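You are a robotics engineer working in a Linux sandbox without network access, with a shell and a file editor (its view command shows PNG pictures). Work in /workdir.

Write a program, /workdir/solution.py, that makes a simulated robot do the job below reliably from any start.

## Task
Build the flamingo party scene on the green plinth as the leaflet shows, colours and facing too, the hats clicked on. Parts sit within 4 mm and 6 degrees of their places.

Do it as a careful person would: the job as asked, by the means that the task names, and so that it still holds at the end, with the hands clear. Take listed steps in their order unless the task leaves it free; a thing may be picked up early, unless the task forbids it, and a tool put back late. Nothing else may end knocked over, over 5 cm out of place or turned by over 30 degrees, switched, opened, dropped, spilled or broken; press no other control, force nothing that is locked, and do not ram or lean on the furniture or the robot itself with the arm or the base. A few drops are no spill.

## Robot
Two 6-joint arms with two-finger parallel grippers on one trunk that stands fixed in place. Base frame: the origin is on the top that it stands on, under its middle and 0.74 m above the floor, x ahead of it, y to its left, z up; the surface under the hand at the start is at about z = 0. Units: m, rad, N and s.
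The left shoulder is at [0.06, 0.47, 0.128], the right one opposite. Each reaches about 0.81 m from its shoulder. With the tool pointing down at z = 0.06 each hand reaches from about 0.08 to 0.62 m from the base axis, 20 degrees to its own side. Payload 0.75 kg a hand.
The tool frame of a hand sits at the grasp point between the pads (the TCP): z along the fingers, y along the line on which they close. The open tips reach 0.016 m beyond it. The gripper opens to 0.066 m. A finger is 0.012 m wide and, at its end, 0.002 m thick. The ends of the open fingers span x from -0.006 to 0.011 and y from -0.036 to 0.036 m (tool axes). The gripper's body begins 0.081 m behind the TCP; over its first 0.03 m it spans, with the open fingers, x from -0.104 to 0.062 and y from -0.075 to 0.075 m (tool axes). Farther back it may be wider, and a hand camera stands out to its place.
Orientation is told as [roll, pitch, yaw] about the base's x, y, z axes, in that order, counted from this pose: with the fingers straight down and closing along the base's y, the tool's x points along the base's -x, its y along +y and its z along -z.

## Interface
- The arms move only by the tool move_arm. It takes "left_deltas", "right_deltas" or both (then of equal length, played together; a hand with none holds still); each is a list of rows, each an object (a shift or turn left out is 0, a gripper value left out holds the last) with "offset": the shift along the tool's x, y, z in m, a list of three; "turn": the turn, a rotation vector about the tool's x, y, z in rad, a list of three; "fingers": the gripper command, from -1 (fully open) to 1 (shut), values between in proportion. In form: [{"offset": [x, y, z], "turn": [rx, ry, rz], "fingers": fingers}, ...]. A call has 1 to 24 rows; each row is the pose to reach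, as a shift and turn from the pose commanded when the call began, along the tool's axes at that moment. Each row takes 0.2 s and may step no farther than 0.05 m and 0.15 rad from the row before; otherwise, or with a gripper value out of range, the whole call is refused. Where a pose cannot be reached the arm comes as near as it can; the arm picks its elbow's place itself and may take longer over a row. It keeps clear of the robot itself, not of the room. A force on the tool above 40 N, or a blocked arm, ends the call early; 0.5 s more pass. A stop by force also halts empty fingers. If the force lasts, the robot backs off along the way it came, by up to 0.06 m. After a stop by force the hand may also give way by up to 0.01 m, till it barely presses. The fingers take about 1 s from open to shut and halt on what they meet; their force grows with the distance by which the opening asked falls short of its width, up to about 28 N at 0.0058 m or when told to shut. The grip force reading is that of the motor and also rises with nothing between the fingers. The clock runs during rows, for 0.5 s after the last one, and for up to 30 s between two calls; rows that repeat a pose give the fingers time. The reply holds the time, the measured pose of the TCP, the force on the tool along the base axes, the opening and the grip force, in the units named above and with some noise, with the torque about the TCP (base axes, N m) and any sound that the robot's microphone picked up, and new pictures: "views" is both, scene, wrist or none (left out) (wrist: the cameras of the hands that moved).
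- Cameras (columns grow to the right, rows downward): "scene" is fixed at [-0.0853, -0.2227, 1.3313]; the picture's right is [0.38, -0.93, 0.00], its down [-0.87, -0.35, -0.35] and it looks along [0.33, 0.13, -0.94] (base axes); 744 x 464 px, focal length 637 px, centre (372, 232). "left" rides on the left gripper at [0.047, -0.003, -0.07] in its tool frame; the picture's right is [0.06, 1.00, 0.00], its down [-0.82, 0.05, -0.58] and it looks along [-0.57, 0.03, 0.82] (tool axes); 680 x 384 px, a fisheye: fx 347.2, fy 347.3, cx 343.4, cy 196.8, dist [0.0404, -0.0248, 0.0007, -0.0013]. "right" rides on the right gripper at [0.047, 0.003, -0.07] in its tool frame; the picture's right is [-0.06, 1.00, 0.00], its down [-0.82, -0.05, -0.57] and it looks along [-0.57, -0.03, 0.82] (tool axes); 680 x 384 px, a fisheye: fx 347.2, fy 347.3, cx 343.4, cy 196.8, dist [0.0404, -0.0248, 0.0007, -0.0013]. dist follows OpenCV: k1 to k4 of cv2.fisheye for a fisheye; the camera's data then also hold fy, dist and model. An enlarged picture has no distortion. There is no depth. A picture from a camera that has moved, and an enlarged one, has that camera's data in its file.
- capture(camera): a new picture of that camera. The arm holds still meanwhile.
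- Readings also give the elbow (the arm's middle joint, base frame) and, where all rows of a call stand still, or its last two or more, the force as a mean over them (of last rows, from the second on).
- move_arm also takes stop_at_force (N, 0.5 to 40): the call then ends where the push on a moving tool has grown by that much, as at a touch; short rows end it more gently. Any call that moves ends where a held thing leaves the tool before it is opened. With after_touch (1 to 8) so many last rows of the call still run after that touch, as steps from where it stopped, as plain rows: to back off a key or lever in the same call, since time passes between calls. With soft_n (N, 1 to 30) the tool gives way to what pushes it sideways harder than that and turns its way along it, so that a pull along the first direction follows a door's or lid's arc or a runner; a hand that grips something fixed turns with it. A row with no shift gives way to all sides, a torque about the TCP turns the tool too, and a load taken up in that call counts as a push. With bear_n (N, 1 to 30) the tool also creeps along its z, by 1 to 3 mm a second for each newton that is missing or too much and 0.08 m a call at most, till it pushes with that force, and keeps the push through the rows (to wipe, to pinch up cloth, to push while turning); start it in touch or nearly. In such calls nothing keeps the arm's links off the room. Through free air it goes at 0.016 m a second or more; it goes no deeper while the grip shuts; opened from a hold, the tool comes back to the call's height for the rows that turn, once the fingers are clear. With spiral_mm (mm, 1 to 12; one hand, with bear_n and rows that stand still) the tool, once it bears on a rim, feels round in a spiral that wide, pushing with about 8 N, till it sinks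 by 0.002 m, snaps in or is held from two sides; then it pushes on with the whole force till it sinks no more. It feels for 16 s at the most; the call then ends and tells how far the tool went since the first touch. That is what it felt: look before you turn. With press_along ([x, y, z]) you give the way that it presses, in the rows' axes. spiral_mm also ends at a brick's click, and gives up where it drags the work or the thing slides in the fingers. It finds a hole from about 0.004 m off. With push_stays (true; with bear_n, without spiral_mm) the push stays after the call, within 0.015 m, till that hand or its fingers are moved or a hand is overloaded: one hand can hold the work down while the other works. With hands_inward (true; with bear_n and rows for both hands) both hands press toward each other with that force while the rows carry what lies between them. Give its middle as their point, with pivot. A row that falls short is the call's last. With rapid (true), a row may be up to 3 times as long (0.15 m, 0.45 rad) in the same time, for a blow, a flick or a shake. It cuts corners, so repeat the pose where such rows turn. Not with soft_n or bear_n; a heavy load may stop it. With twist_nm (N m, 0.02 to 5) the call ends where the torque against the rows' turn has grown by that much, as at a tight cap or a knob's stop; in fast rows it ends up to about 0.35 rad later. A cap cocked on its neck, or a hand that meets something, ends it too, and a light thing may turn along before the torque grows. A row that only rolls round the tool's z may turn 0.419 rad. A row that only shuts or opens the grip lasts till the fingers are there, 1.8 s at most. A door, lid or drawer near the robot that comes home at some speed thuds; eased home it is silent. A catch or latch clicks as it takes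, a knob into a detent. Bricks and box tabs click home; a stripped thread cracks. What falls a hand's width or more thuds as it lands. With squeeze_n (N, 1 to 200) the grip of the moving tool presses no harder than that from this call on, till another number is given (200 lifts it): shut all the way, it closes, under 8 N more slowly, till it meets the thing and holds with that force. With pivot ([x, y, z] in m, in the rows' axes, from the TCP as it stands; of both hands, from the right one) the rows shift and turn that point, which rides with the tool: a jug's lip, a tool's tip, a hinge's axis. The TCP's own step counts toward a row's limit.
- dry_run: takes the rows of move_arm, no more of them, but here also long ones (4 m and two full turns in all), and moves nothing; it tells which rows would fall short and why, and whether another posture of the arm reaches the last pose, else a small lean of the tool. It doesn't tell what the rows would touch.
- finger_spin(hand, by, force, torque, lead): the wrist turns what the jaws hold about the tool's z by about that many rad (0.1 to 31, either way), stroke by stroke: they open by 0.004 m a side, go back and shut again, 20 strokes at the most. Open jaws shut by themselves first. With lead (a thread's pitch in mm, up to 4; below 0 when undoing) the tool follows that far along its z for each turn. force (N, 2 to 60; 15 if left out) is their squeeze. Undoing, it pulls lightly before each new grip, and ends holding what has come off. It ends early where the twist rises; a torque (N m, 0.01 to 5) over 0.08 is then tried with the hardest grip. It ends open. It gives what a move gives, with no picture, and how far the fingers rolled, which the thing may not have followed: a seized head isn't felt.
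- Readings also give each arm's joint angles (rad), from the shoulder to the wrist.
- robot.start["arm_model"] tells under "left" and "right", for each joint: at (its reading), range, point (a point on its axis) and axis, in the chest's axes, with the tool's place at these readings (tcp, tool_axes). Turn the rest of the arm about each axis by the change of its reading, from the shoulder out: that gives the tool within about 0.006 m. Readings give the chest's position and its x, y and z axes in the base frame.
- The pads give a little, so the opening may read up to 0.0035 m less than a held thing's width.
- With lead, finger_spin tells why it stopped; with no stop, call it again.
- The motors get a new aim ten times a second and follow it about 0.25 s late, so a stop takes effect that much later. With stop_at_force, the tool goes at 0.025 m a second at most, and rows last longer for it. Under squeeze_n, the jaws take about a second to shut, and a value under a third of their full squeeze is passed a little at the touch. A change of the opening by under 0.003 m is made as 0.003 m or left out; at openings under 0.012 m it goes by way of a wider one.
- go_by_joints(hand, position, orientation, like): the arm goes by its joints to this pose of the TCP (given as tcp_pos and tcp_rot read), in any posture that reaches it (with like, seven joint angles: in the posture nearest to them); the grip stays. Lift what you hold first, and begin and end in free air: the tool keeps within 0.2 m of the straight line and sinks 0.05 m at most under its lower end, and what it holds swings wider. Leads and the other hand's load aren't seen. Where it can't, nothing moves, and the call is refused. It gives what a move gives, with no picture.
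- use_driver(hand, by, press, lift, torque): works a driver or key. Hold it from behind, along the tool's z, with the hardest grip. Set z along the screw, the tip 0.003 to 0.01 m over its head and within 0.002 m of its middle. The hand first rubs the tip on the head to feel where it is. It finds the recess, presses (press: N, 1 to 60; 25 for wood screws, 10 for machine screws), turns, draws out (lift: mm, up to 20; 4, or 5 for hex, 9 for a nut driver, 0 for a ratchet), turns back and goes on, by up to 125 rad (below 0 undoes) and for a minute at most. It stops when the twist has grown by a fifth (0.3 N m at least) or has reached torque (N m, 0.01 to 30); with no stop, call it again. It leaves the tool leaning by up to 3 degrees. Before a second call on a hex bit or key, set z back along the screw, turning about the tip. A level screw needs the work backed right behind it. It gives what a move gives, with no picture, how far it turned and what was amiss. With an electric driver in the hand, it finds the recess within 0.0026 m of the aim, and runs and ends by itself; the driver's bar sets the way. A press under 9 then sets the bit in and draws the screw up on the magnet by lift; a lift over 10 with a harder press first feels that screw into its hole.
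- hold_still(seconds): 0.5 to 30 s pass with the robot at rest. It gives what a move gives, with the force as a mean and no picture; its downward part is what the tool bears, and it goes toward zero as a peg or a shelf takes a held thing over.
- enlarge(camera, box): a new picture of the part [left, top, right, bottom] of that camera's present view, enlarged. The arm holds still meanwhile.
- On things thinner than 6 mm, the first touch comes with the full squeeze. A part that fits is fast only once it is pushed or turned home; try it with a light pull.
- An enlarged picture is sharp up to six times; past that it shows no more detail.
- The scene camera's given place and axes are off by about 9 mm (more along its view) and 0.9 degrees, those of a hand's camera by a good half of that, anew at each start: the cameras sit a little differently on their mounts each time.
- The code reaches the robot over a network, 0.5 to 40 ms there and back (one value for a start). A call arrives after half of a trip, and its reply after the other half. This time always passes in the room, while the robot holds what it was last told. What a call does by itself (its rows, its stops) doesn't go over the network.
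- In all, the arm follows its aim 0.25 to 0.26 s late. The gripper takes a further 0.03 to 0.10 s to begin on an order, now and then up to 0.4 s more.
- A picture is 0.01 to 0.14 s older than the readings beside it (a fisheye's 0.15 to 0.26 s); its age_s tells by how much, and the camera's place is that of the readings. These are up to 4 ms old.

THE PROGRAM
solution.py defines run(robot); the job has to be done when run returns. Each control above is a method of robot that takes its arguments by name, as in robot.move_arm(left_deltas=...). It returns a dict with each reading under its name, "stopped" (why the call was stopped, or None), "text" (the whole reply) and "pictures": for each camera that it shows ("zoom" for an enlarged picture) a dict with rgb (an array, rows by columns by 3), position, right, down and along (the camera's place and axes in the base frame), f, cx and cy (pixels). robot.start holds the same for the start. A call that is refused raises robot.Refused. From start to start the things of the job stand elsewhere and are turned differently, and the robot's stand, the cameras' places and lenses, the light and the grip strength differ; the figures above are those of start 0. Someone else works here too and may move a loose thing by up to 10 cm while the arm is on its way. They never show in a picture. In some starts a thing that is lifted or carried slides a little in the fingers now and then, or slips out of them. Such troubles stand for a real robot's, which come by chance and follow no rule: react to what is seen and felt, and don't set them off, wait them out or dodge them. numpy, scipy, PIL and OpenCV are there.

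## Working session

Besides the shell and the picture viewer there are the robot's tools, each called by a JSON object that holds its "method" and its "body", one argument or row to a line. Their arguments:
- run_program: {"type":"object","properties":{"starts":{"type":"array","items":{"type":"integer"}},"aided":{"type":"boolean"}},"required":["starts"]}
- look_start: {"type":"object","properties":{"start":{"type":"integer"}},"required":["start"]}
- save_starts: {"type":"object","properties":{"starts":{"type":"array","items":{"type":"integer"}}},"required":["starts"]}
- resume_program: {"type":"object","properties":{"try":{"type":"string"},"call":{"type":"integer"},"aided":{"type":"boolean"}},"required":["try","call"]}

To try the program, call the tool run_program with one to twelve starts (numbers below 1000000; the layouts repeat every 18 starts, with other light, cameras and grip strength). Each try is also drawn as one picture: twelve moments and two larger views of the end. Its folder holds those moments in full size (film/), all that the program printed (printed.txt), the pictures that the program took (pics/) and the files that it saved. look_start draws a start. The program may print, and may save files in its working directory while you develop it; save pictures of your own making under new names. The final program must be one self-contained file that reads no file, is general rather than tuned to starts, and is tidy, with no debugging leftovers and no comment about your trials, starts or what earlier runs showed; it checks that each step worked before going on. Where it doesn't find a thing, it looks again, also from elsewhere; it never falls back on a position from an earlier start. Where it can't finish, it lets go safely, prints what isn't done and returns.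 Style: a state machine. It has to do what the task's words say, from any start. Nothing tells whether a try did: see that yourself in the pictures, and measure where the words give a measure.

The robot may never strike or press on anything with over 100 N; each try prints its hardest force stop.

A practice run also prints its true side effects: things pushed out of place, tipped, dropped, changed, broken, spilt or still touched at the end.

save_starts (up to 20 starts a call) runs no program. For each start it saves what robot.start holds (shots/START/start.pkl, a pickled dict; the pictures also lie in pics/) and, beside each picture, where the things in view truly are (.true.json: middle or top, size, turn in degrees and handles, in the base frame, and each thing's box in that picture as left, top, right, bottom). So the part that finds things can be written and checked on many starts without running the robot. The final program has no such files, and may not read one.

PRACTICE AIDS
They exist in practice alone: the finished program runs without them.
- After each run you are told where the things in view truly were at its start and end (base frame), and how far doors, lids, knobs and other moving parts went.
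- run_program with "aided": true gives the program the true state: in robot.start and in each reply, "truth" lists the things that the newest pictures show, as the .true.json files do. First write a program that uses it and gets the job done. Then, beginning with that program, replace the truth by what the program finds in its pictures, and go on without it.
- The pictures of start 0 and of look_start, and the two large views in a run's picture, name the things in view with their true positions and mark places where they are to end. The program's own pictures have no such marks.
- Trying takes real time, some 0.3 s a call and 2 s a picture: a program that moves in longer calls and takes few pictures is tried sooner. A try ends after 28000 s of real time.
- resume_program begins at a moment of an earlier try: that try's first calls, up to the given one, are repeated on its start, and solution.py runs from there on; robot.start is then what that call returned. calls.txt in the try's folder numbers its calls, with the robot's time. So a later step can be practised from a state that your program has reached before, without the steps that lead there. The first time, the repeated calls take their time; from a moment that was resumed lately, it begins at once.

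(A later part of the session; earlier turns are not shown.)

```bash
cd /workdir && cat src/d_arm.py src/j_landing.py src/h_scene.py
```

```text
# -------------------------------------------------------------------- arms

class Arm:
    """One arm. Its joint angles q are the true ones: the readings plus calibrated offsets."""

    def __init__(self, robot, side):
        self.robot, self.side, self.other = robot, side, None
        self.lens = robot.start["pictures"][side]
        self.given_mount = inv(forward(side, read_joints(robot.start, side))[2]) @ camera_pose(self.lens)
        self.mount, self.offsets, self.base = self.given_mount, np.zeros(6), np.eye(4)
        self.blind = np.zeros(self.lens["rgb"].shape[:2], "u1")
        self.gains = white_balance([self.lens["rgb"]])
        self.aim = None     # the commanded joint angles, while they are known
        self.heard_snap = False
        self.read(robot.start)

    @property
    def q(self):
        return self.reading + self.offsets

    @property
    def tool(self):
        return self.tool_at(self.q)

    def tool_at(self, q):
        return self.base @ forward(self.side, q)[2]

    def joints_for(self, T):
        return inverse(self.side, inv(self.base) @ T)

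    def read(self, reply):
        self.reading = read_joints(reply, self.side)
        self.opening = reply[self.side + "_grip_width"]
        self.reply = reply

    def call(self, control, **arguments):
        try:
            reply = getattr(self.robot, control)(**arguments)
        except self.robot.Refused as refusal:
            raise Setback(f"{control} was refused: {refusal}") from refusal
        self.read(reply)
        self.other.read(reply)
        self.heard_snap |= bool(re.search("heard:.*(snap|click)", reply["text"]))
        return reply

    def anchor(self):
        """Rows count from the commanded pose; this call makes that pose a known one."""
        aim = self.reading + friction_lag(self.side, self.reading, 0)
        T = forward(self.side, aim)[2]
        angles = Rotation.from_matrix(T[:3, :3] @ FINGERS_DOWN).as_euler("xyz")
        self.call("go_by_joints", hand=self.side, position=T[:3, 3].tolist(), orientation=angles.tolist(),
                  like=list(self.reply[self.side + "_joint angles"]))
        self.aim = aim

    def aim_for(self, q, way):
        return q - self.offsets + friction_lag(self.side, q, way)

    def steps(self, a, b, pace=1.0):
        """Aims from a to b, as far apart as rows may be."""
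        for n in itertools.count(1):
            aims = np.linspace(a, b, n + 1)
            T = forward(self.side, aims)[2]
            shift, spin = norm(to_twist(inv(T[:-1]) @ T[1:]).reshape(-1, 2, 3), axis=2).max(0)
            if shift < 0.048 * pace and spin < 0.145 * pace:
                return list(aims[1:])

    def move(self, twists, **options):
        """One call of rows, given as twists from the commanded pose."""
        rows = [{"offset": t[:3].tolist(), "turn": t[3:].tolist()} for t in twists]
        return self.call("move_arm", **{self.side + "_deltas": rows}, **options)

    def send(self, aims, **options):
        """Plays the aims as rows. If the arm is stopped on the way, the commanded poses are lost."""
        while len(aims):
            twists = to_twist(inv(forward(self.side, self.aim)[2]) @ forward(self.side, aims[:24])[2])
            count = np.argmax(np.r_[norm(twists[:, 3:], axis=1) > 2.4, True])
            self.aim = None
            reply = self.move(twists[:count], **options)
            if reply["stopped"] or "out of reach" in reply["text"]:
                self.other.aim = None
                raise Setback(f"the {self.side} arm was stopped: {reply['stopped'] or 'out of reach'}")
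            self.aim, aims = aims[count - 1], aims[count:]

    def follow(self, *legs, pace=1.0, hold=1):
        """Moves through legs of joint angles, pausing after each so as not to cut the corner."""
        if self.aim is None:
            self.anchor()
        aims, start = [self.aim], self.q
        for leg in map(np.atleast_2d, legs):
            for q in leg:
                aims += self.steps(aims[-1], self.aim_for(q, np.clip((q - start) / 0.005, -1, 1)), pace)
            aims, start = aims + aims[-1:], leg[-1]
        self.send(aims[1:-1] + aims[-1:] * hold)

    def grip(self, opening):
        """Opens the fingers so wide; 0 shuts them with all their force."""
        row = {"fingers": float(np.clip(1 - 2 * opening / OPEN, -1, 1))}
        self.call("move_arm", **{self.side + "_deltas": [row] * 2})

    def in_sight(self, points):
        """Whether points, given in the camera's frame, show beside the open fingers."""
        size = np.array(self.blind.shape[::-1])
        pixels = np.round(to_pixels(self.lens, points)).astype(int)
        within = pixels.clip(0, size - 1)
        return (pixels == within).all(-1) & (self.blind[within[..., 1], within[..., 0]] == 0)

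    def look(self):
        return View(self, self.robot.capture(camera=self.side)["pictures"][self.side])

    def zoom(self, points):
        """An enlarged picture that holds the points."""
        pixels = to_pixels(self.lens, apply(inv(self.tool @ self.mount), points))
        size = np.array(self.lens["rgb"].shape[1::-1])
        half = np.clip(np.ptp(pixels, axis=0).max() / 2, 57, size[1] / 2)
        middle = np.clip((pixels.min(0) + pixels.max(0)) / 2, half, size - half)
        frame_box = [int(v) for v in np.r_[middle - half, middle + half]]
        return View(self, self.robot.enlarge(camera=self.side, box=frame_box)["pictures"]["zoom"])

    def sighting(self, target, azimuth, elevation, distance, roll=0.0, above=0.25):
        """Joint angles from which the camera sees the target, so far above the picture's middle."""
        eye = pose(target - heading(azimuth, -elevation) * np.asarray(distance)[..., None])
        level = pose(axes=np.c_[Y, Z, X])
        camera = eye @ turn(2, azimuth) @ turn(1, elevation) @ level @ turn(2, roll) @ turn(0, -above)
        return self.joints_for(camera @ inv(self.mount))

    def boxes(self, q=None):
        """This arm as obstacles."""
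        elbow, wrist, tool = forward(self.side, self.q if q is None else q)
        shoulder = SHOULDERS[self.side]
        return np.vstack([capsule(shoulder * [1, 1, 0], shoulder, 0.07), capsule(shoulder, elbow, 0.06),
                          capsule(elbow, wrist, 0.045), moved(self.base @ tool, hand_boxes(self.opening))])


# ------------------------------------------------------------------ seating

NEARBY = np.dstack(np.meshgrid(*[np.arange(-35, 36) * 0.1 * MM] * 2, indexing="ij"))


class Landing:
    """Brings a held part's foot into its seat. The joints stick and slip, so the part is made to hover
    again and again till it hangs right. Then the shoulder alone lowers it, on an arc that is known."""

    def __init__(self, grip, shape):
        self.grip, self.arm, self.shape, self.mouth = grip, grip.arm, shape, None
        self.belief = (1 + np.sum(NEARBY ** 2, -1) / (0.7 * MM) ** 2) ** -3     # where the seat truly is
        self.lag = np.zeros(6)

    def joints(self, twist):
        return self.arm.joints_for(self.mouth @ from_twist(twist) @ self.grip.G)

    def foot(self, q=None):
        """The foot's shift and turn from the mouth."""
        return to_twist(inv(self.mouth) @ self.arm.tool_at(self.arm.q if q is None else q) @ inv(self.grip.G))

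    @property
    def depth(self):
        return -self.foot()[2]

    def swung(self, q, height):
        """The joint angles with the shoulder turned till the foot is at the height."""
        for _ in range(2):
            now, then = self.foot(q + np.outer((0, 1e-3), SHOULDER))[:, 2]
            q = q + SHOULDER * 1e-3 * (height - now) / (then - now)
        return q

    def enters(self, foot):
        """For each place where the seat may be, the chance that the foot enters it."""
        play = np.maximum(self.shape.play - [abs(foot[5]) * self.shape.span, 0], 0.02 * MM)
        edges = np.tanh((NEARBY - foot[:2] + [[[play]], [[-play]]]) / (0.4 * MM))
        return np.prod(edges[0] - edges[1], -1) / 4

    def hover(self):
        """Hovers till the foot hangs over the likeliest place."""
        chances = cv2.filter2D(self.belief, -1, self.enters(np.zeros(6)), borderType=cv2.BORDER_CONSTANT)
        wanted = np.r_[NEARBY.reshape(-1, 2)[chances.argmax()], 0, 0, 0, 0]
        for fussiness in np.linspace(0.88, 0.1, 30):
            q = self.joints(wanted - self.lag * [1, 1, 0, 0, 0, 1])
            self.arm.follow([self.swung(q, 15 * MM)] * 2, self.swung(q, 6 * MM - self.lag[2]), hold=2)
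            foot = self.foot(self.swung(self.arm.q, 0))
            self.lag += 0.4 * (foot - wanted - (self.depth + 6 * MM) * np.eye(6)[2])
            log("   hover", 1000 * foot, -1000 * self.depth, float(np.sum(self.belief * self.enters(foot)) / chances.max()))
            if np.sum(self.belief * self.enters(foot)) > fussiness * chances.max():
                break
        return foot

    def touch_down(self):
        """One try; tells whether the foot went in. If not, the foot is lifted again."""
        foot, q = self.hover(), self.arm.q
        for aim, least, enough in np.array([(3.5, 1, 2.6), (7, 3.5, 3.5)]) * MM:
            self.arm.send(np.array([self.arm.aim_for(self.swung(q, -aim), SHOULDER)] * 2))
            log("  touch", 1000 * foot[[0, 1, 5]], 1000 * self.foot()[:3], self.arm.reply[self.arm.side + "_ft_force"])
            if self.depth > enough:
                return True
            if self.depth < least:
                break
        if self.shape.chamfered and self.push(4.5 * MM, 3):
            return True
        if self.depth > -1.5 * MM:
            self.belief *= 1 - 0.85 * self.enters(foot)
        self.arm.send(np.array([self.arm.aim_for(self.swung(q, 10 * MM), -SHOULDER)] * 2))
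        return False

    def push(self, depth, force=0.0):
        """Moves the foot straight down to the depth and presses there; tells whether it gets that deep."""
        q = self.joints(np.r_[self.foot()[:2], -depth, 0, 0, 0])
        torque = -force * rates(self.foot, q)[2]
        aim = self.arm.aim_for(q, np.clip((q - self.arm.q) / 0.005 + torque / 0.5, -1, 1)) + torque / STIFFNESS
        self.arm.send(np.linspace(self.arm.aim, aim, 3)[[1, 2, 2]])
        log("  push", 1000 * depth, force, 1000 * self.foot(), self.arm.reply[self.arm.side + "_ft_force"], [l for l in self.arm.reply["text"].split("\n") if not l.startswith(("left", "right", "chest", "t:"))])
        return self.depth > depth - 1.5 * MM

    def slide_home(self):
        """Lets a loose fit down to the bottom of its seat."""
        self.push(0.65 * self.shape.depth)
        return any(self.push(self.shape.depth, force) for force in (1, 4, 7)) or self.depth > self.shape.depth - 3 * MM

    def click_home(self):
        """Presses a push fit harder and harder till it snaps. Where the fingers slide, they take it anew."""
        for _ in range(3):
            start = self.arm.q
            for force in range(3, 25, 3):
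                if self.arm.heard_snap or self.depth > self.shape.depth + 2.5 * MM:
                    break
                self.push(self.depth, force)
            if self.arm.heard_snap:
                return True
            self.arm.follow(self.arm.q)
            self.arm.grip(self.grip.opening)
            self.arm.follow(start, hold=2)
            self.arm.grip(0)
        return False


# ---------------------------------------------------------------- the scene

MAT_TOP, RACK_TOP, CLUTTER_TOP = 6 * MM, 22 * MM, 75 * MM


def votes(views, points, *paints):
    """How many views cover each point, and how many of them show each of the paints there."""
    counts = np.zeros((1 + len(paints),) + points.shape[:-1], "u1")
    for view in views:
        shown = view.covers(points) & (norm(points - view.eye, axis=-1) < 0.5)
        bits = view.lookup(points, view.paints)
        counts += np.array([shown] + [shown & (bits & paint > 0) for paint in paints])
    return counts


def blocks(mask, cell, corner, top, least_area, trim=1):
    """Boxes that stand on the table under the mask's large patches."""
    mask = cv2.morphologyEx(mask.astype("u1"), cv2.MORPH_CLOSE, np.ones((3, 3)))
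    mask = cv2.morphologyEx(mask, cv2.MORPH_OPEN, np.ones((11, 11)))
    found = [np.zeros((0, 16))]
    for contour in cv2.findContours(mask, cv2.RETR_EXTERNAL, cv2.CHAIN_APPROX_NONE)[0]:
        if cv2.contourArea(contour) * cell ** 2 > least_area:
            points = contour[:, 0, ::-1] * cell + corner
            angle = cv2.minAreaRect(points.astype("f4"))[2] * DEG
            low, high = np.percentile(points @ turn(2, angle)[:2, :2], (trim, 100 - trim), axis=0)
            T = turn(2, angle) @ pose(np.r_[(low + high) / 2, top / 2])
            found.append(box(T, np.r_[high - low + cell, top] / 2))
    return np.vstack(found)


def find_leaflet(views, plinth):
    """The leaning plane behind the plinth in which the views agree on the leaflet's green drawings."""
    across, up = combinations(np.arange(-0.3, 0.3, 0.008), np.arange(0.03, 0.36, 0.008))
    sheet = np.c_[0 * up, across, up]
    views = [view for view in views if view.T[:3, 2] @ plinth[:3, 0] > 0.1]

    def plane(foot, lean):
        return plinth @ pose((foot, 0, -PLINTH_TOP)) @ turn(1, lean)

    def agreement(place):
        seen, green = votes(views, apply(plane(*place), sheet), bit("green")).astype(float)
        return np.sum(green * (green - 1)) / (np.sum(green * (seen - 1)) + 100)

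    best = max(itertools.product(np.arange(0.14, 0.32, 0.02), np.arange(0.1, 0.6, 0.15)), key=agreement)
    for step in (0.01, 0.005):
        best = max((np.add(best, (i * step, j * step * 8)) for i in (-1, 0, 1) for j in (-1, 0, 1)), key=agreement)
    seen, green = votes(views, apply(plane(*best), sheet), bit("green"))
    drawn = across[(green > 1) & (green > 0.5 * seen)]
    left, right = (drawn.max() + 0.05, drawn.min() - 0.05) if len(drawn) > 50 else (0.3, -0.3)
    return box(plane(*best) @ pose((0.05, (left + right) / 2, 0.2)), (0.052, (left - right) / 2, 0.22))


class Scene:
    """What is known about the table: the plinth, the furniture and the parts."""

    def __init__(self, plinth, views):
        self.plinth, self.parts = plinth, kit()
        cell, corner = 2.5 * MM, np.array([0.08, -0.5])
        x, y = np.meshgrid(np.arange(0.08, 0.6, cell), np.arange(-0.5, 0.5, cell), indexing="ij")
        self.leaflet = find_leaflet(views, plinth)
        table = np.dstack([x, y, 0 * x])
        in_front = (table - self.leaflet[0, :3]) @ self.leaflet[0, 3:12:3] < -0.055
        seen, dark, white = votes(views, table + MAT_TOP * Z, bit("dark"), bit("white"))
        self.mat = blocks((seen > 0) & (white < 0.5 * seen) & (dark > white) & in_front, cell, corner, MAT_TOP, 0.04)
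        seen, wood, ground = votes(views, table + RACK_TOP * Z, bit("wood"), bit("dark") | bit("green"))
        self.racks = blocks((wood > 0.3 * seen) & (ground < 0.15 * seen) & (wood > 1), cell, corner, RACK_TOP, 0.008, 9)
        seen, cloth = votes(views, table + 0.04 * Z, bit("yellow") | bit("blue") | bit("teal"))
        clutter = blocks(cloth > 0.4 * seen, cell, corner, CLUTTER_TOP, 0.004)
        clutter[:, 12:14] += 0.006
        room = [box(pose((1.72, 0, 0)), (1, 2, 2)), capsule(0 * Z, 1.3 * Z, 0.055)]
        room += [box(pose((0, y, 0)), (2, 1, 2)) for y in (-1.63, 1.63)]
        room += [box(pose(foot * [1, 1, 0]), (0.1, 0.1, 0.03)) for foot in SHOULDERS.values()]
        self.surroundings = np.vstack([self.leaflet, clutter, *room])

    @property
    def floors(self):
        slab = box(self.plinth @ pose(-PLINTH_TOP / 2 * Z), (*PLINTH_HALF, PLINTH_TOP / 2))
        return np.vstack([box(pose(-0.1 * Z), (2, 2, 0.1)), self.mat, self.racks, slab])

    @property
    def furniture(self):
        return np.r_[self.floors, self.surroundings]

    def find_studs(self, views):
        """The small wooden studs that stand on the mat."""
        for mat in self.mat:
            x, y = np.meshgrid(*(np.arange(0.02 - half, half - 0.02, 1.5 * MM) for half in mat[12:14]), indexing="ij")
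            points = apply(pose(mat[:3], mat[3:12].reshape(3, 3)), np.dstack([x, y, 0 * x + 7 * MM]))
            seen, wood = votes(views, points, bit("wood"))
            clear = gaps(np.r_[self.floors[2:], self.things()], points) > 8 * MM
            labels, count = ndimage.label((wood > 0.4 * seen) & (wood > 1) & clear)
            for stud in (points[labels == k + 1] for k in range(count)):
                if 6 < len(stud) < 30 and np.ptp(stud, axis=0).max() < 9 * MM:
                    middle = stud.mean(0)
                    self.surroundings = np.r_[self.surroundings, capsule(middle - 4 * MM * Z, middle + 3 * MM * Z, 2 * MM)]

    def things(self, *without):
        """The parts that are known to be somewhere, as obstacles."""
        return np.vstack([np.zeros((0, 16))] + [moved(part.T, part.shape.boxes) for part in self.parts
                                                if part.T is not None and part not in without])

    def obstacles(self, *without):
        return np.r_[self.furniture, self.things(*without)]

    def mouth(self, part):
        return (part.bearer.T if part.bearer else self.plinth) @ part.seat

    def goal(self, part):
        return self.mouth(part) @ pose(-part.shape.depth * Z)

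    def in_seat(self, part, T):
        """Whether a part at the pose T sits in its seat, the right way round."""
        off = inv(self.goal(part)) @ T
        return bool(norm(off[:2, 3]) < 4 * MM and abs(off[2, 3]) < 3 * MM and off[2, 2] > np.cos(9 * DEG)
                    and (part.shape.turns != 1 or off[0, 0] > 0.9))

    def grounded(self, part):
        """The part's pose, lifted out of the floor where it was seen a little too low."""
        sunk = -gaps(self.floors, apply(part.T, part.shape.corners)).min()
        return shifted(part.T, sunk * Z) if 0 < sunk < 4 * MM else part.T

    def could_rest(self, shape, poses, leeway):
        """Whether a part at each pose would touch something below without lying in it."""
        balls = apply(poses, shape.balls[:, :3])
        clear = gaps(self.floors, balls, shape.balls[:, 3], 0.05)
        plugged = (poses[..., 2, 2] > 0.97) & (np.abs(poses[..., 2, 3] - 14 * MM) < 8 * MM + leeway)
        return plugged | ((clear.min(-1) > -leeway) & (clear.min(-1) < leeway + 0.012))

    def try_pose(self, part, T, views):
        """The pose near T in which the part looks most like the views, and how much it does."""
        heart = apply(T, part.shape.heart)[0]
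        others = self.obstacles(part, *(p for p in self.parts if p.T is not None and norm(p.heart - heart) < 0.012))
        views = [view for view in views if view.sees(heart + 0.008 * unit(view.eye - heart), others)]
        views = sorted(views, key=lambda view: view.pixel_size(heart))[:7]
        if len(views) < 2:
            return 0.0, T
        T = fit_outline(part, T, views, others, (7, 4, 3), (5 * MM, 0.07)).T
        fit = fit_outline(part, T, views, others, (2.5, 1.5))
        return likeness(part, fit.T, views, others) * fit.support, fit.T

    def try_poses(self, part, poses, views):
        """The best that comes of the likeliest few of the poses."""
        best = (0.0, None)
        scores = likeness(part, poses, views, self.floors) + 0.3 * (poses[:, 2, 2] > 0.99)
        for _ in range(4):
            if scores.max(initial=0) < max(0.55, best[0]):
                break
            first = poses[scores.argmax()]
            score, T = self.try_pose(part, first, views)
            if score > best[0] and self.could_rest(part.shape, T, 4 * MM):
                best = score, T
            alike = [0, 2] if part.shape.turns == 1 else [2]
            scores[(np.sum(poses[:, :3, alike] * first[:3, alike], 1) > np.cos(20 * DEG)).all(1)
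                   & (norm(poses[:, :3, 3] - first[:3, 3], axis=1) < 0.012 + part.shape.height * (len(alike) == 1))] = 0
        return best

    def try_at(self, part, spot, views):
        poses = resting_poses(part.shape, spot)
        views = sorted((view for view in views if view.covers(spot)), key=lambda view: view.pixel_size(spot))[:9]
        return self.try_poses(part, poses[self.could_rest(part.shape, poses, 7 * MM)], views)

    def try_in_racks(self, part, views):
        """The backdrop has no telling colour: it is looked for standing anywhere in a rack."""
        poses = [np.zeros((0, 4, 4))]
        for rack, k in itertools.product(self.racks, (0, 1)):
            x, y = combinations(np.arange(-rack[12 + k], rack[12 + k], 0.005), np.arange(-0.02, 0.021, 0.005))
            foot = pose((*rack[:2], RACK_TOP - part.shape.depth), rack[3:12].reshape(3, 3))
            poses.append(foot @ turn(2, k * np.pi / 2) @ pose(np.c_[x, y, 0 * x]))
        return self.try_poses(part, np.concatenate(poses), views)

    def find(self, parts, views):
        """Looks for the parts in the views. Those that aren't found are left without a pose."""
        before = {part: part.T for part in parts if part.T is not None}
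        for part in parts:
            part.lose()
        for colour in sorted({part.colour for part in parts}, key=list(PAINTS).index):
            wanted = [part for part in parts if part.colour == colour]
            unlike = [part for part in self.parts if part.colour != colour]
            trials = [(*self.try_pose(part, before[part], views), part) for part in wanted if part in before]
            if colour == "pale":
                trials += [(*self.try_in_racks(part, views), part) for part in wanted]
            else:
                spots = [spot for spot in find_spots(colour, views, self.furniture)
                         if gaps(self.things(*unlike), spot) > 3 * MM]
                trials += [(*self.try_at(part, spot, views), part) for part in wanted for spot in spots]
            for score, T, part in sorted(trials, key=lambda trial: -trial[0]):
                if score > 0 and part.T is None and gaps(self.things(*unlike), apply(T, part.shape.heart)) > 2 * MM:
                    if score > (0.22 if part in before and norm((T - before[part])[:3, 3]) < 6 * MM else 0.35):
                        part.T = self.tidied(part.shape, T, views)
                        log("found", str(part), float(score), 1000 * part.heart, part.T[:3, 2])
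                    elif part.lost_at is None:
                        part.lost_at = apply(T, part.shape.heart)[0]

    def tidied(self, shape, T, views):
        """Of the poses with the same outline: a lying round part's level one, or the one that faces right."""
        if shape.turns == 0:
            return pose(T[:3, 3], frame(T[:3, 2], -Z if T[2, 2] < 0.95 else X))
        backwards = (shape.kind == "bunch" and T[:3, 0] @ self.plinth[:3, 0] < 0
                     or shape.kind == "backdrop" and not shows_text(T, views))
        return T @ turn(2, np.pi * backwards)

    def move_plinth(self, plinth):
        for part in self.parts:
            if part.seated:
                part.T = plinth @ inv(self.plinth) @ part.T
        self.plinth = plinth

    def find_plinth(self, views):
        """Finds the plinth by its rims where it was; else where it takes in most of the green in the views."""
        if self.register(views) == len(views):
            return True
        cell, before, best = 2 * MM, self.plinth, (0, self.plinth)
        x, y = np.meshgrid(np.arange(-0.18, 0.18, cell), np.arange(-0.25, 0.25, cell), indexing="ij")
        for T in self.plinth @ turn(2, np.arange(-30, 31, 2) * DEG):
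            seen, green = votes(views, apply(T, np.dstack([x, y, 0 * x])), bit("green"))
            filled = ndimage.uniform_filter((green > 1) * (green / np.maximum(seen, 1)), np.round(2 * PLINTH_HALF / cell))
            i = filled.argmax()
            best = max(best, (filled.max(), T @ pose((x.flat[i], y.flat[i], 0))), key=lambda b: b[0])
        self.move_plinth(best[1])
        found = self.register(views, 0.55) == len(views)
        if not found:
            self.move_plinth(before)
        return found

    def register(self, views, share=0.3):
        """Follows the plinth's small shifts by its rims, and sets the views' poses by them.
        Tells in how many of the views that share of the rims was found."""
        things, cameras = self.things() + 1.5 * MM * np.eye(16)[15], {}
        for view in views:
            rims = apply(self.plinth, RIMS)
            usable = view.sees(rims + 0.5 * MM * Z, things)
            if usable.sum() > 20:
                size = view.pixel_size(rims[usable]).mean()
                reaches = [int(np.clip(reach * MM / size, 2, 50)) for reach in (7, 3.5, 2, 1, 0.5)]
                T, _, count = fit_camera(view, inv(self.plinth) @ view.T, reaches, usable,
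                                         np.repeat([3 * MM, 0.006], 3))
                if count > max(16, share * usable.sum()):
                    cameras[view] = T
        if cameras:
            drift = np.mean([to_twist(inv(self.plinth) @ view.T @ inv(T)) for view, T in cameras.items()], 0)
            self.move_plinth(self.plinth @ from_twist(drift * [1, 1, 0, 0, 0, 1]))
        for view, T in cameras.items():
            view.T, view.play = self.plinth @ T, 0.15 * MM
        return len(cameras)

    def register_on(self, bearer, views):
        """The same on a seated part: finds just how it stands, and sets the views' poses by it."""
        fit = fit_outline(bearer, bearer.T, views, self.obstacles(bearer), (6, 4, 3, 1.5, 0.7))
        log("bearer", float(fit.support), 1000 * to_twist(inv(bearer.T) @ fit.T), 1000 * fit.shifts.ravel())
        if fit.support > 0.4:
            bearer.T = fit.T
            for view, shift in zip(views, fit.shifts):
                view.T, view.play = shifted(view.T, -shift), 0.15 * MM
        return len(views) * (fit.support > 0.4)
```

```bash
cd /workdir && cat src/f_shapes.py && cat tools.py lg.py sb.py
```

```text
# ------------------------------------------------------------ the kit's parts
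# A part's frame: origin in the middle of its foot, z up along it; flat parts lie in its yz plane.
# Measures are given in mm. The paint "own" stands for the part's colour.

@dataclass
class Piece:
    """A convex solid: its corners, its paint, and the obstacle that it makes."""
    corners: np.ndarray
    paint: str
    box: np.ndarray


def lathed(profile, paint="own", y=0):
    """A piece turned from (height, radius) pairs."""
    height, radius = np.array(profile).T * MM
    rings = heading(np.arange(20) * 18 * DEG) * radius[:, None, None] + height[:, None, None] * Z + y * MM * Y
    length = np.ptp(height)
    rounding = min(radius.max() if length > 1.5 * radius.max() else 0.6 * radius.max(), length / 2)
    half = np.array([radius.max(), radius.max(), length / 2]) - rounding
    return Piece(rings.reshape(-1, 3), paint, box(pose((0, y * MM, height.min() + length / 2)), half, rounding))


def cut(outline, paint="own", thickness=4):
    """A piece cut from a board along an outline of (y, z) pairs."""
    outline = np.array(outline, "f4")
    corners = np.array([(x, *point) for x in (-thickness / 2, thickness / 2) for point in outline]) * MM
    middle, size, angle = cv2.minAreaRect(outline)
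    T = pose(np.r_[0, middle] * MM) @ turn(0, angle * DEG)
    return Piece(corners, paint, box(T, np.r_[thickness, size] / 2 * MM))


def oblong(left, right, bottom, top):
    return [(left, bottom), (right, bottom), (right, top), (left, top)]


def oval(y, z, half_width, half_height):
    return heading(np.arange(24) * 15 * DEG)[:, :2] * (half_width, half_height) + (y, z)


def strip(a, b, width):
    side = unit(np.subtract(b, a)[::-1] * (1, -1)) * width / 2
    return [a + side, b + side, b - side, a - side]


@dataclass
class Shape:
    kind: str
    pieces: list
    heart: tuple    # the middle of its thickest coloured stretch (y, z)
    marks: list     # points that show a paint: position, the way that they face or 0, paint
    holds: list     # where the fingers may close: place (y, z), width, turn about z or None for any, cost
    turns: int      # how many turns about z leave it alike; 0 for all
    play: tuple     # how far off along x and y its foot still enters its seat
    depth: float = 14

    def __post_init__(self):
        self.heart = np.r_[0, self.heart] * MM
        self.depth, self.play = self.depth * MM, np.array(self.play) * MM
        self.boxes = np.vstack([piece.box for piece in self.pieces])
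        self.corners = np.vstack([piece.corners for piece in self.pieces])
        self.starts = np.cumsum([len(piece.corners) for piece in self.pieces])[:-1]
        self.height = self.corners[:, 2].max()
        self.chamfered = self.turns == 0 and self.depth > 10 * MM
        self.span = self.corners[self.corners[:, 2] < 0.5 * MM, 1].max()
        self.balls = np.vstack([balls_of(row) for row in self.boxes])
        self.mark_points, self.mark_normals = (np.array([np.broadcast_to(m[k], 3) for m in self.marks]) for k in (0, 1))
        self.mark_points = self.mark_points * MM


def balls_of(row):
    """Balls (x, y, z, radius) that fill a rounded box."""
    radius = row[15] + row[12:15].min()
    core = row[12:15] - row[12:15].min()
    spacing = max(5 * MM, core.max() / 6)
    points = np.stack(combinations(*(np.linspace(-h, h, 1 + int(np.ceil(2 * h / spacing - 0.2))) * (h > 0.5 * MM)
                                     for h in core)), -1)
    return np.c_[points @ row[3:12].reshape(3, 3).T + row[:3], np.full(len(points), radius)]


def balloon(kind, length):
    neck = length - 28.5
    head = [(2, 2.5), (5.8, 6.4), (11.2, 9.3), (17.1, 10.3), (22.2, 9.6), (26.8, 6.4), (28.3, 2.5)]
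    pieces = [lathed([(0, 1.45), (1.6, 2.5), (neck, 2.5)], "stick"), lathed([(neck, 3.4), (neck + 2, 2.4)]),
              lathed([(neck + height, radius) for height, radius in head])]
    marks = [((0, 0, neck + height), 0, "own") for height in (3, 7, 17, 25)]
    marks += [((0, 0, height), 0, "stick") for height in np.linspace(4, neck - 4, 5)]
    holds = [((0, neck + 17), 20.5, None, 0)] + [((0, height), 5, None, 2) for height in (neck - 10, neck - 22, 10)]
    return Shape(kind, pieces, (0, neck + 17), marks, holds, 0, (1.1, 1.1))


def flamingo(scale):
    """The flamingo looks along y. Its last piece is the peg for the hat."""
    def drawn(*points):
        return (np.array(points) - (0, 14)) * scale + (0, 14)

    body = oval(0, 0, 20, 12.5) @ turn(2, -8 * DEG)[:2, :2] + (-2, 62)
    legs = [[(y, 14), (y + 1, 32), (y, 51)] for y in (-7, 3)]
    neck = [(14, 65), (19.6, 72), (18.8, 79), (12.6, 87), (10.2, 94), (11.3, 102)]
    outlines = [body, oval(14, 103, 6.6, 6.6), [(-29.3, 53), (-17, 54.2), (-21.5, 64.5)]]
    outlines += [strip(a, b, width) for line, width in zip(legs + [neck], (4.1, 4.1, 7)) for a, b in zip(line, line[1:])]
    y, crown = drawn((14.9, 110))[0]
    pieces = [cut(oblong(-15, 15, 0, 16))] + [cut(drawn(*outline)) for outline in outlines]
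    pieces += [cut(drawn((19, 99), (29, 94), (29.5, 101), (25.5, 106), (20, 107)), None),
               lathed([(crown - 0.5, 2), (crown + 6.4, 2), (crown + 7.5, 1.3), (crown + 8, 0.3)], "stick", y)]
    spots = drawn((13, 61), (-23, 57), (-2, 52), *neck[1:], *((y, z) for y in (-6.5, 3.5) for z in (25, 38)))
    holds = [(spot, 4, 90, cost) for spot, cost in zip(drawn((-2, 62), (18, 76), (13, 100)), (0, 1.5, 2))]
    return Shape("flamingo", pieces, holds[0][0], [((0, *spot), 0, "own") for spot in spots], holds, 1, (0.4, 0.6))


def bunch():
    rounds = [(-16, 25), (-6, 23.5), (6, 23.5), (16, 25), (-8, 35.1), (8, 35.1)]
    pieces = [cut(oblong(-15, 15, 0, 16))] + [cut(oval(*middle, 8, 8.8)) for middle in rounds]
    marks = [((0, y, z), 0, "own") for y, z in ((-21, 23), (21, 23), (-10, 40), (10, 40), (0, 27), (-8, 18), (8, 18))]
    return Shape("bunch", pieces, (0, 27), marks, [((0, 31), 4, 90, 0), ((0, 23.5), 48, 0, 4)], 1, (0.4, 0.6))


def present():
    corners = [(x * a, y * b, 13.75 + z * c) for x, y, z in itertools.product((-1, 1), repeat=3)
               for a, b, c in np.array([8, 8, 13.75]) - 0.6 * (1 - np.eye(3))]
    pieces = [Piece(np.array(corners) * MM, "own", box(pose(14 * MM * Z), np.array([8, 8, 14]) * MM))]
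    marks = [((0, 0, 28), Z, "white"), ((0, 0, 0), -Z, "own")]
    for normal in (X, Y, -X, -Y):
        marks += [(8 * normal + 23 * Z, normal, "white"), (8 * normal + 5 * Z, normal, "own")]
        marks += [(8 * normal + 5 * np.cross(normal, Z) + height * Z, normal, "own") for height in (3, 25)]
    return Shape("present", pieces, (0, 13), marks, [((0, 22), 16, 0, 0), ((0, 22), 16, 90, 0)], 4, (0.75, 0.75))


def hat():
    pieces = [lathed([(0, 8), (9.4, 8)]), lathed([(9.4, 7.5), (14, 5.76)]), lathed([(14, 5.76), (25.5, 1.4)]),
              lathed([(25.3, 1.5), (26.7, 2.85), (29.1, 2.85), (31, 0.7)], "white")]
    marks = [((0, 0, height), 0, "own") for height in (1, 8, 15, 19, 22)] + [((0, 0, 28), 0, "white")]
    return Shape("hat", pieces, (0, 7), marks, [((0, 5), 16, None, 0)], 0, (1.0, 1.0), 8)


def backdrop():
    pieces = [cut(oblong(-50, 50, 0, 14), "pale"), cut(oblong(-65, 65, 14, 166), "pale")]
    marks = [((0, y, z), 0, "pale") for y in (-61, 0, 61) for z in (19, 100, 162)]
    return Shape("backdrop", pieces, (0, 90), marks, [((y, 140), 4, 90, abs(y) / 20) for y in (-35, 0, 35)], 1, (0.4, 0.5))


@dataclass(eq=False)
class Part:
    colour: str
    shape: Shape
    seat: np.ndarray        # the mouth of its seat, on the plinth or on its bearer
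    bearer: "Part" = None
    T: np.ndarray = None    # where it was last seen
    seated: bool = False
    lost_at: np.ndarray = None
    setbacks: float = 0
    trouble: str = "its turn did not come"

    def __str__(self):
        return f"{self.colour} {self.shape.kind}"

    @property
    def heart(self):
        return apply(self.T, self.shape.heart)[0]

    def lose(self):
        if self.T is not None:
            self.lost_at, self.T, self.seated = self.heart, None, False

    def paint(self, name):
        return self.colour if name == "own" else name


def kit():
    """The parts in the leaflet's order."""
    def seat(spot, angle=0):
        return pose((*spot[:2], 0)) @ turn(2, angle * DEG)

    short, tall = balloon("short balloon", 74), balloon("tall balloon", 113)
    flamingos = [Part("pink", flamingo(1), seat(SLOTS[3], 180)), Part("orange", flamingo(0.88), seat(SLOTS[4]))]
    return ([Part(colour, present(), seat(slot)) for colour, slot in zip(("teal", "blue"), SLOTS[6:])]
            + [Part(colour, bunch(), seat(SLOTS[i])) for colour, i in (("pink", 2), ("yellow", 0), ("purple", 1))]
            + [Part(colour, short, seat(HOLES[i]))
               for colour, i in (("pink", 1), ("yellow", 2), ("orange", 0), ("purple", 3))]
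            + flamingos
            + [Part(colour, hat(), pose(bearer.shape.corners[-20:].mean(0)), bearer)
               for colour, bearer in zip(("yellow", "teal"), flamingos)]
            + [Part(colour, tall, seat(HOLES[i]))
               for colour, i in (("purple", 5), ("yellow", 4), ("orange", 6), ("pink", 7))]
            + [Part("pale", backdrop(), seat(SLOTS[5]))])


import sys,pickle,glob,json,time,os; sys.path.insert(0,'/workdir')
import build; open('/workdir/lib.py','w').write(build.lib()); exec(compile(build.lib(),'/workdir/lib.py','exec'))
os.path.exists('/workdir/viz/a.png') and os.remove('/workdir/viz/a.png')
np.set_printoptions(precision=2,suppress=True,linewidth=200)
def unpack(o):
    o=dict(o)
    if 'pictures' in o: o['pictures']={c:{**p,'rgb':cv2.imdecode(p['rgb'],1) if p['rgb'].ndim<3 else p['rgb']} for c,p in o['pictures'].items()}
    return o
def load(d): return [(n,k,unpack(o),t) for n,k,o,t in pickle.load(open(d+'/log.pkl','rb'))]
class Fake:
    Refused=KeyError
    def __init__(s,start): s.start=start
def arms_of(start):
    r=Fake(start);A={n:Arm(r,n) for n in SHOULDERS};A['left'].other=A['right'];A['right'].other=A['left'];return A
def tile(ims,cols,w=None,f='viz/a.png'):
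    ims=[np.clip(i,0,255).astype('u1') for i in ims]
    if w: ims=[cv2.resize(i,(w,int(i.shape[0]*w/i.shape[1])),interpolation=cv2.INTER_AREA if w<i.shape[1] else cv2.INTER_CUBIC) for i in ims]
    H=max(i.shape[0] for i in ims);W=max(i.shape[1] for i in ims)
    ims=[np.pad(i,((0,H-i.shape[0]),(0,W-i.shape[1]),(0,0))) for i in ims]
    while len(ims)%cols: ims.append(ims[0]*0)
    cv2.imwrite('/workdir/'+f,np.vstack([np.hstack(ims[i:i+cols]) for i in range(0,len(ims),cols)])[:,:,::-1])
def sdir(i): return '/workdir/runs/%s_start%d'%('012' if i<3 else '013' if i<15 else '014',i)
def survey(i):
    L=load(sdir(i));A=arms_of(L[0][2]);V=[];truth={}
    for n,k,o,t in L:
        for a in A.values(): a.read(o) if 'left_tcp_pos' in o else 0
        if t=='view':
            for c,p in o['pictures'].items(): V.append(View(A[c],p))
        for th in o.get('truth',[]): truth[(th['name'],tuple(np.round(th['centre'],2)))]=th
    return A,V,list(truth.values())
def calibrated(i):
    A,V,truth=survey(i);f='/workdir/cache/cal%d.pkl'%i
    if not os.path.exists(f):
        os.makedirs('/workdir/cache',exist_ok=True);P=calibrate(list(A.values()),V)
        pickle.dump((P,{n:(a.offsets,a.mount,a.base,a.blind,a.gains) for n,a in A.items()}),open(f,'wb'))
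    P,C=pickle.load(open(f,'rb'))
    for n,a in A.items(): a.offsets,a.mount,a.base,a.blind,a.gains=C[n]
    for v in V: v.place();v.develop()
    return A,V,P,truth
def mosaic(V,O,U,W,ur,wr,s=1.):
    w,u=np.meshgrid(np.arange(wr[1],wr[0],-s),np.arange(ur[0],ur[1],s),indexing='ij')
    Xs=O+(u[...,None]*U+w[...,None]*W)*MM;st=[]
    for v in V:
        c=v.sample(v.project(Xs));c[~v.covers(Xs)|(norm(Xs-v.eye,axis=-1)>.5)]=np.nan;st.append(c.astype('f2'))
    st=np.sort(np.array(st),0);n=np.isfinite(st).sum(0)
    return np.nan_to_num(np.take_along_axis(st,(np.maximum(n-1,0)//2)[None],0)[0].astype('f4'))
def grid(im,ur,wr,s,g=10,lab=2):
    im=np.ascontiguousarray(np.clip(im,0,255).astype('u1'));ov=im.copy()
    for a in range(int(np.ceil(ur[0]/g))*g,int(ur[1])+1,g):
        x=int(round((a-ur[0])/s));cv2.line(ov,(x,0),(x,9999),(0,255,255),1)
        if a%(lab*g)==0:[cv2.putText(i,str(a),(x+1,12),0,.4,(255,0,0)) for i in (im,ov)]
    for a in range(int(np.ceil(wr[0]/g))*g,int(wr[1])+1,g):
        y=int(round((wr[1]-a)/s));cv2.line(ov,(0,y),(9999,y),(0,255,255),1)
        if a%(lab*g)==0:[cv2.putText(i,str(a),(1,y-1),0,.4,(255,0,0)) for i in (im,ov)]
    return cv2.addWeighted(im,.75,ov,.25,0)
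def rect(V,O,U,W,ur,wr,s,g=10,gam=1): return grid(255*(mosaic(V,np.array(O),np.array(U),np.array(W),ur,wr,s)/255)**gam,ur,wr,s,g)
def zooms(d,A): return [View(A[k['camera']],o['pictures']['zoom']) for n,k,o,t in load(d) if n=='enlarge']

import copy
def scene_of(i,fresh=False):
    A,V,P,tr=calibrated(i);f='/workdir/cache/scene%d.pkl'%i
    if fresh or not os.path.exists(f):
        S=Scene(P,V);pickle.dump({k:v for k,v in S.__dict__.items() if k!='parts'},open(f,'wb'))
    S=Scene.__new__(Scene);S.__dict__.update(pickle.load(open(f,'rb')));S.parts=kit()
    g='/workdir/cache/parts%d.pkl'%i
    if os.path.exists(g):
        for p,T in zip(S.parts,pickle.load(open(g,'rb'))): p.T=T
    return A,V,S,tr
def overlay(v,parts,crop=None,size=300,T=None):
    """draws outlines; crop=(point,half metres)"""
    im=v.rgb;o=np.zeros(2);k=1.
    if crop is not None:
        c=v.project(crop[0]);h=crop[1]/v.pixel_size(crop[0]);o=c-h;k=size/(2*h)
        im=cv2.warpAffine(im,np.array([[k,0,-k*o[0]],[0,k,-k*o[1]]]),(size,size),flags=cv2.INTER_CUBIC)
    im=im.copy()
    for p in parts:
        if p.T is None and T is None: continue
        pts=outline(p.shape,p.T if T is None else T,v,4/k)[0]
        for u in (v.project(pts)-o)*k:
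            if abs(u).max()<5000: cv2.circle(im,(int(u[0]*8),int(u[1]*8)),7,(255,0,0) if p.colour in('teal','blue','beige','purple') else (0,0,255),-1,cv2.LINE_AA,3)
    return im[::-1,::-1]
exec(compile(open('/workdir/rec.py').read(),'/workdir/rec.py','exec'))
def rundir(n,s=None): return sorted(glob.glob('/workdir/runs/%03d_start%s*'%(n,'' if s is None else s)),key=len)[0]
def calls(d): return pickle.load(open(d+'/log.pkl','rb'))
def state(d,call,name='*'): return restore(sorted(glob.glob('%s/s%04d_%s.pkl'%(d,call,name)),key=os.path.getmtime)[0],None)[0]
def views_in(d,job,lo,hi):
    """views rebuilt from the pictures of this try's own calls lo..hi (1-based index in log.pkl)"""
    V=[];L=calls(d);A={a.side:a for a in job.arms};files=[f for f in sorted(glob.glob(d+'/pics/*.png'),key=lambda f:int(os.path.basename(f).split('_')[0])) if int(os.path.basename(f).split('_')[0])>0]
    files=files[len(files)-sum(len(o.get('pictures',{})) for n,k,o,t in L):];j=0
    for i,(n,k,o,t) in enumerate(L,1):
        if 'left_tcp_pos' in o and i<=hi:
            for a in job.arms: a.read(o)
        for c,p in o.get('pictures',{}).items():
            f=files[j];j+=1
            if lo<=i<=hi and k['camera']!='scene': V.append(View(A[k['camera']],{**p,'rgb':cv2.imread(f)[:,:,::-1]}))
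    return V
def draw_rims(v,S,im=None):
    im=v.rgb.copy() if im is None else im
    for u in v.project(apply(S.plinth,RIMS)):
        if abs(u).max()<5000: cv2.circle(im,(int(u[0]*8),int(u[1]*8)),7,(255,0,255),-1,cv2.LINE_AA,3)
    return im
def show(job,parts=None,views=None,rims=True):
    ims=[]
    for v in views or job.views:
        im=np.ascontiguousarray(overlay(v,parts or [job.part])[::-1,::-1])
        ims.append((draw_rims(v,job.scene,im) if rims else im)[::-1,::-1])
    return ims
def after(run,s,call,name='recover'):
    """the first saved state of that name after the call"""
    f=[x for x in sorted(glob.glob(rundir(run,s)+'/s*_%s.pkl'%name)) if int(os.path.basename(x)[1:5])>call][0]
    return restore(f,None)[0]
def log(*a): print(*[round(x,3) if isinstance(x,float) else x for x in a])
import sys,re
run,s,lo,hi=map(int,sys.argv[1:5]);on=False
for l in open('runs/%03d_start%d/dev.txt'%(run,s)):
    if l.startswith('=='): on=lo<=int(l.split()[1])<=hi;l=re.sub(r' cpu=.*','',l)
    if on and (len(sys.argv)>5 or not l.startswith('   hover')): print(re.sub(r' +',' ',l.rstrip())[:210])
import sys,glob,re,collections
run=int(sys.argv[1])
for d in sorted(glob.glob('runs/%03d_start*'%run),key=lambda d:int(d.split('start')[1])):
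    if len(sys.argv)>2 and d.split('start')[1] not in sys.argv[2:]: continue
    out=[];last=None
    for l in open(d+'/dev.txt'):
        if l.startswith('=='): last=l.split()
        if l.startswith('!!'):
            m=(last[2],re.sub(r'\(the readings.*|; the commanded.*','',l[11:].strip())[:110])
            if out and out[-1][1]==m: out[-1][2]+=1
            else: out.append([last[1],m,1])
    print('---',d)
    for c,m,n in out: print('  ',c,m[0],'|',m[1].replace('the ',''),'x%d'%n if n>1 else '')
```

```bash
cd /workdir && python3 sb.py 26 && python3 lg.py 26 25 325 345 && python3 lg.py 26 32 275 292
```

```text
--- runs/026_start18
   149 measure | pink bunch has moved in fingers 
   596 release | orange tall balloon was not seen in its seat 
   690 measure | seat of yellow hat was not seen from two sides 
   699 find_plinth | plinth had to be looked for 
   706 carry | left arm was stopped: stopped in row 17 (left hand): held thing left tool 
   708 recover | yellow hat is not in hand 
   712 locate | yellow hat is not where it was 
   736 plan | there is no way to take hold of yellow hat x4
--- runs/026_start19
   552 release | yellow tall balloon was not seen in its seat 
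--- runs/026_start20
   402 measure | orange flamingo has moved in fingers 
   406 carry | there is no room to bring orange flamingo to its seat x8
--- runs/026_start21
   465 locate | yellow hat is not where it was 
   510 insert | yellow hat did not find its way in 
   698 insert | pale backdrop did not find its way in x6
--- runs/026_start22
   632 insert | pale backdrop did not find its way in 
--- runs/026_start23
   568 release | yellow tall balloon was not seen in its seat 
   650 measure | seat of pale backdrop was not seen from two sides 
--- runs/026_start24
   250 locate | pink short balloon is not where it was 
   358 locate | right arm found no free path x13
   411 insert | orange flamingo did not find its way in 
   661 insert | pale backdrop did not find its way in 
--- runs/026_start25
   88 measure | left arm found no free path 
   211 insert | yellow bunch did not find its way in 
   337 put_down | there is no room to put yellow short balloon down 
   337 carry | there is no room to bring yellow short balloon to its seat x9
   654 release | pink tall balloon was not seen in its seat 
--- runs/026_start32
   177 measure | right arm found no free path 
   284 put_down | there is no room to put yellow short balloon down 
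   284 carry | there is no room to bring yellow short balloon to its seat x9
--- runs/026_start35
   443 insert | yellow hat did not find its way in 
   576 release | orange tall balloon was not seen in its seat 
== 331 plan yellow short balloon t=603
grip right [ 7.92 -0.88 61.81] [ 0.99 -0.11 -0.09] 31.5 3.398 True
== 331 approach yellow short balloon t=603
approach 0.931 0.952 [ 0.33 -0.22 0.09]
== 334 grasp yellow short balloon t=612
grasp error [-1.31 0.57 0.64 0.92 -0.3 -3.46]
width 0.021 32.6
== 337 put_down yellow short balloon t=619
!! SETBACK there is no room to put the yellow short balloon down
== 337 recover yellow short balloon t=619
== 337 carry yellow short balloon t=619
!! SETBACK there is no room to bring the yellow short balloon to its seat
== 337 recover yellow short balloon t=619
== 337 carry yellow short balloon t=619
!! SETBACK there is no room to bring the yellow short balloon to its seat
== 337 recover yellow short balloon t=619
== 337 carry yellow short balloon t=619
!! SETBACK there is no room to bring the yellow short balloon to its seat
== 337 recover yellow short balloon t=619
== 337 carry yellow short balloon t=619
!! SETBACK there is no room to bring the yellow short balloon to its seat
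== 337 recover yellow short balloon t=619
== 337 carry yellow short balloon t=619
!! SETBACK there is no room to bring the yellow short balloon to its seat
== 337 recover yellow short balloon t=619
== 337 carry yellow short balloon t=619
!! SETBACK there is no room to bring the yellow short balloon to its seat
== 337 recover yellow short balloon t=619
== 337 carry yellow short balloon t=619
!! SETBACK there is no room to bring the yellow short balloon to its seat
== 337 recover yellow short balloon t=619
== 337 carry yellow short balloon t=619
!! SETBACK there is no room to bring the yellow short balloon to its seat
== 337 recover yellow short balloon t=619
== 337 carry yellow short balloon t=619
!! SETBACK there is no room to bring the yellow short balloon to its seat
== 337 recover yellow short balloon t=619
== 340 choose yellow short balloon t=625
== 340 locate orange short balloon t=625
found orange short balloon 0.812 [ 365.98 -388.6 11.99] [0.99 0.02 0.14]
== 278 plan yellow short balloon t=518
grip right [ 7.52 0. 65.24] [0.94 0. 0.34] 27.5 2.403 True
== 278 approach yellow short balloon t=518
approach 0.907 0.919 [-0.07 0.09 -0.42]
== 281 grasp yellow short balloon t=525
grasp error [ 0.53 -0.06 -0.03 -2.54 1.94 6.08]
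width 0.019 23.0
== 284 put_down yellow short balloon t=530
!! SETBACK there is no room to put the yellow short balloon down
== 284 recover yellow short balloon t=530
== 284 carry yellow short balloon t=530
!! SETBACK there is no room to bring the yellow short balloon to its seat
== 284 recover yellow short balloon t=530
== 284 carry yellow short balloon t=530
!! SETBACK there is no room to bring the yellow short balloon to its seat
== 284 recover yellow short balloon t=530
== 284 carry yellow short balloon t=530
!! SETBACK there is no room to bring the yellow short balloon to its seat
== 284 recover yellow short balloon t=530
== 284 carry yellow short balloon t=530
!! SETBACK there is no room to bring the yellow short balloon to its seat
== 284 recover yellow short balloon t=530
== 284 carry yellow short balloon t=530
!! SETBACK there is no room to bring the yellow short balloon to its seat
== 284 recover yellow short balloon t=530
== 284 carry yellow short balloon t=530
!! SETBACK there is no room to bring the yellow short balloon to its seat
== 284 recover yellow short balloon t=530
== 284 carry yellow short balloon t=530
!! SETBACK there is no room to bring the yellow short balloon to its seat
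== 284 recover yellow short balloon t=530
== 284 carry yellow short balloon t=530
!! SETBACK there is no room to bring the yellow short balloon to its seat
== 284 recover yellow short balloon t=530
== 284 carry yellow short balloon t=530
!! SETBACK there is no room to bring the yellow short balloon to its seat
== 284 recover yellow short balloon t=530
== 287 choose yellow short balloon t=536
== 287 locate orange short balloon t=536
found orange short balloon 0.934 [ 512.25 -308.96 18.53] [ 0.19 -0.97 0.13]
```

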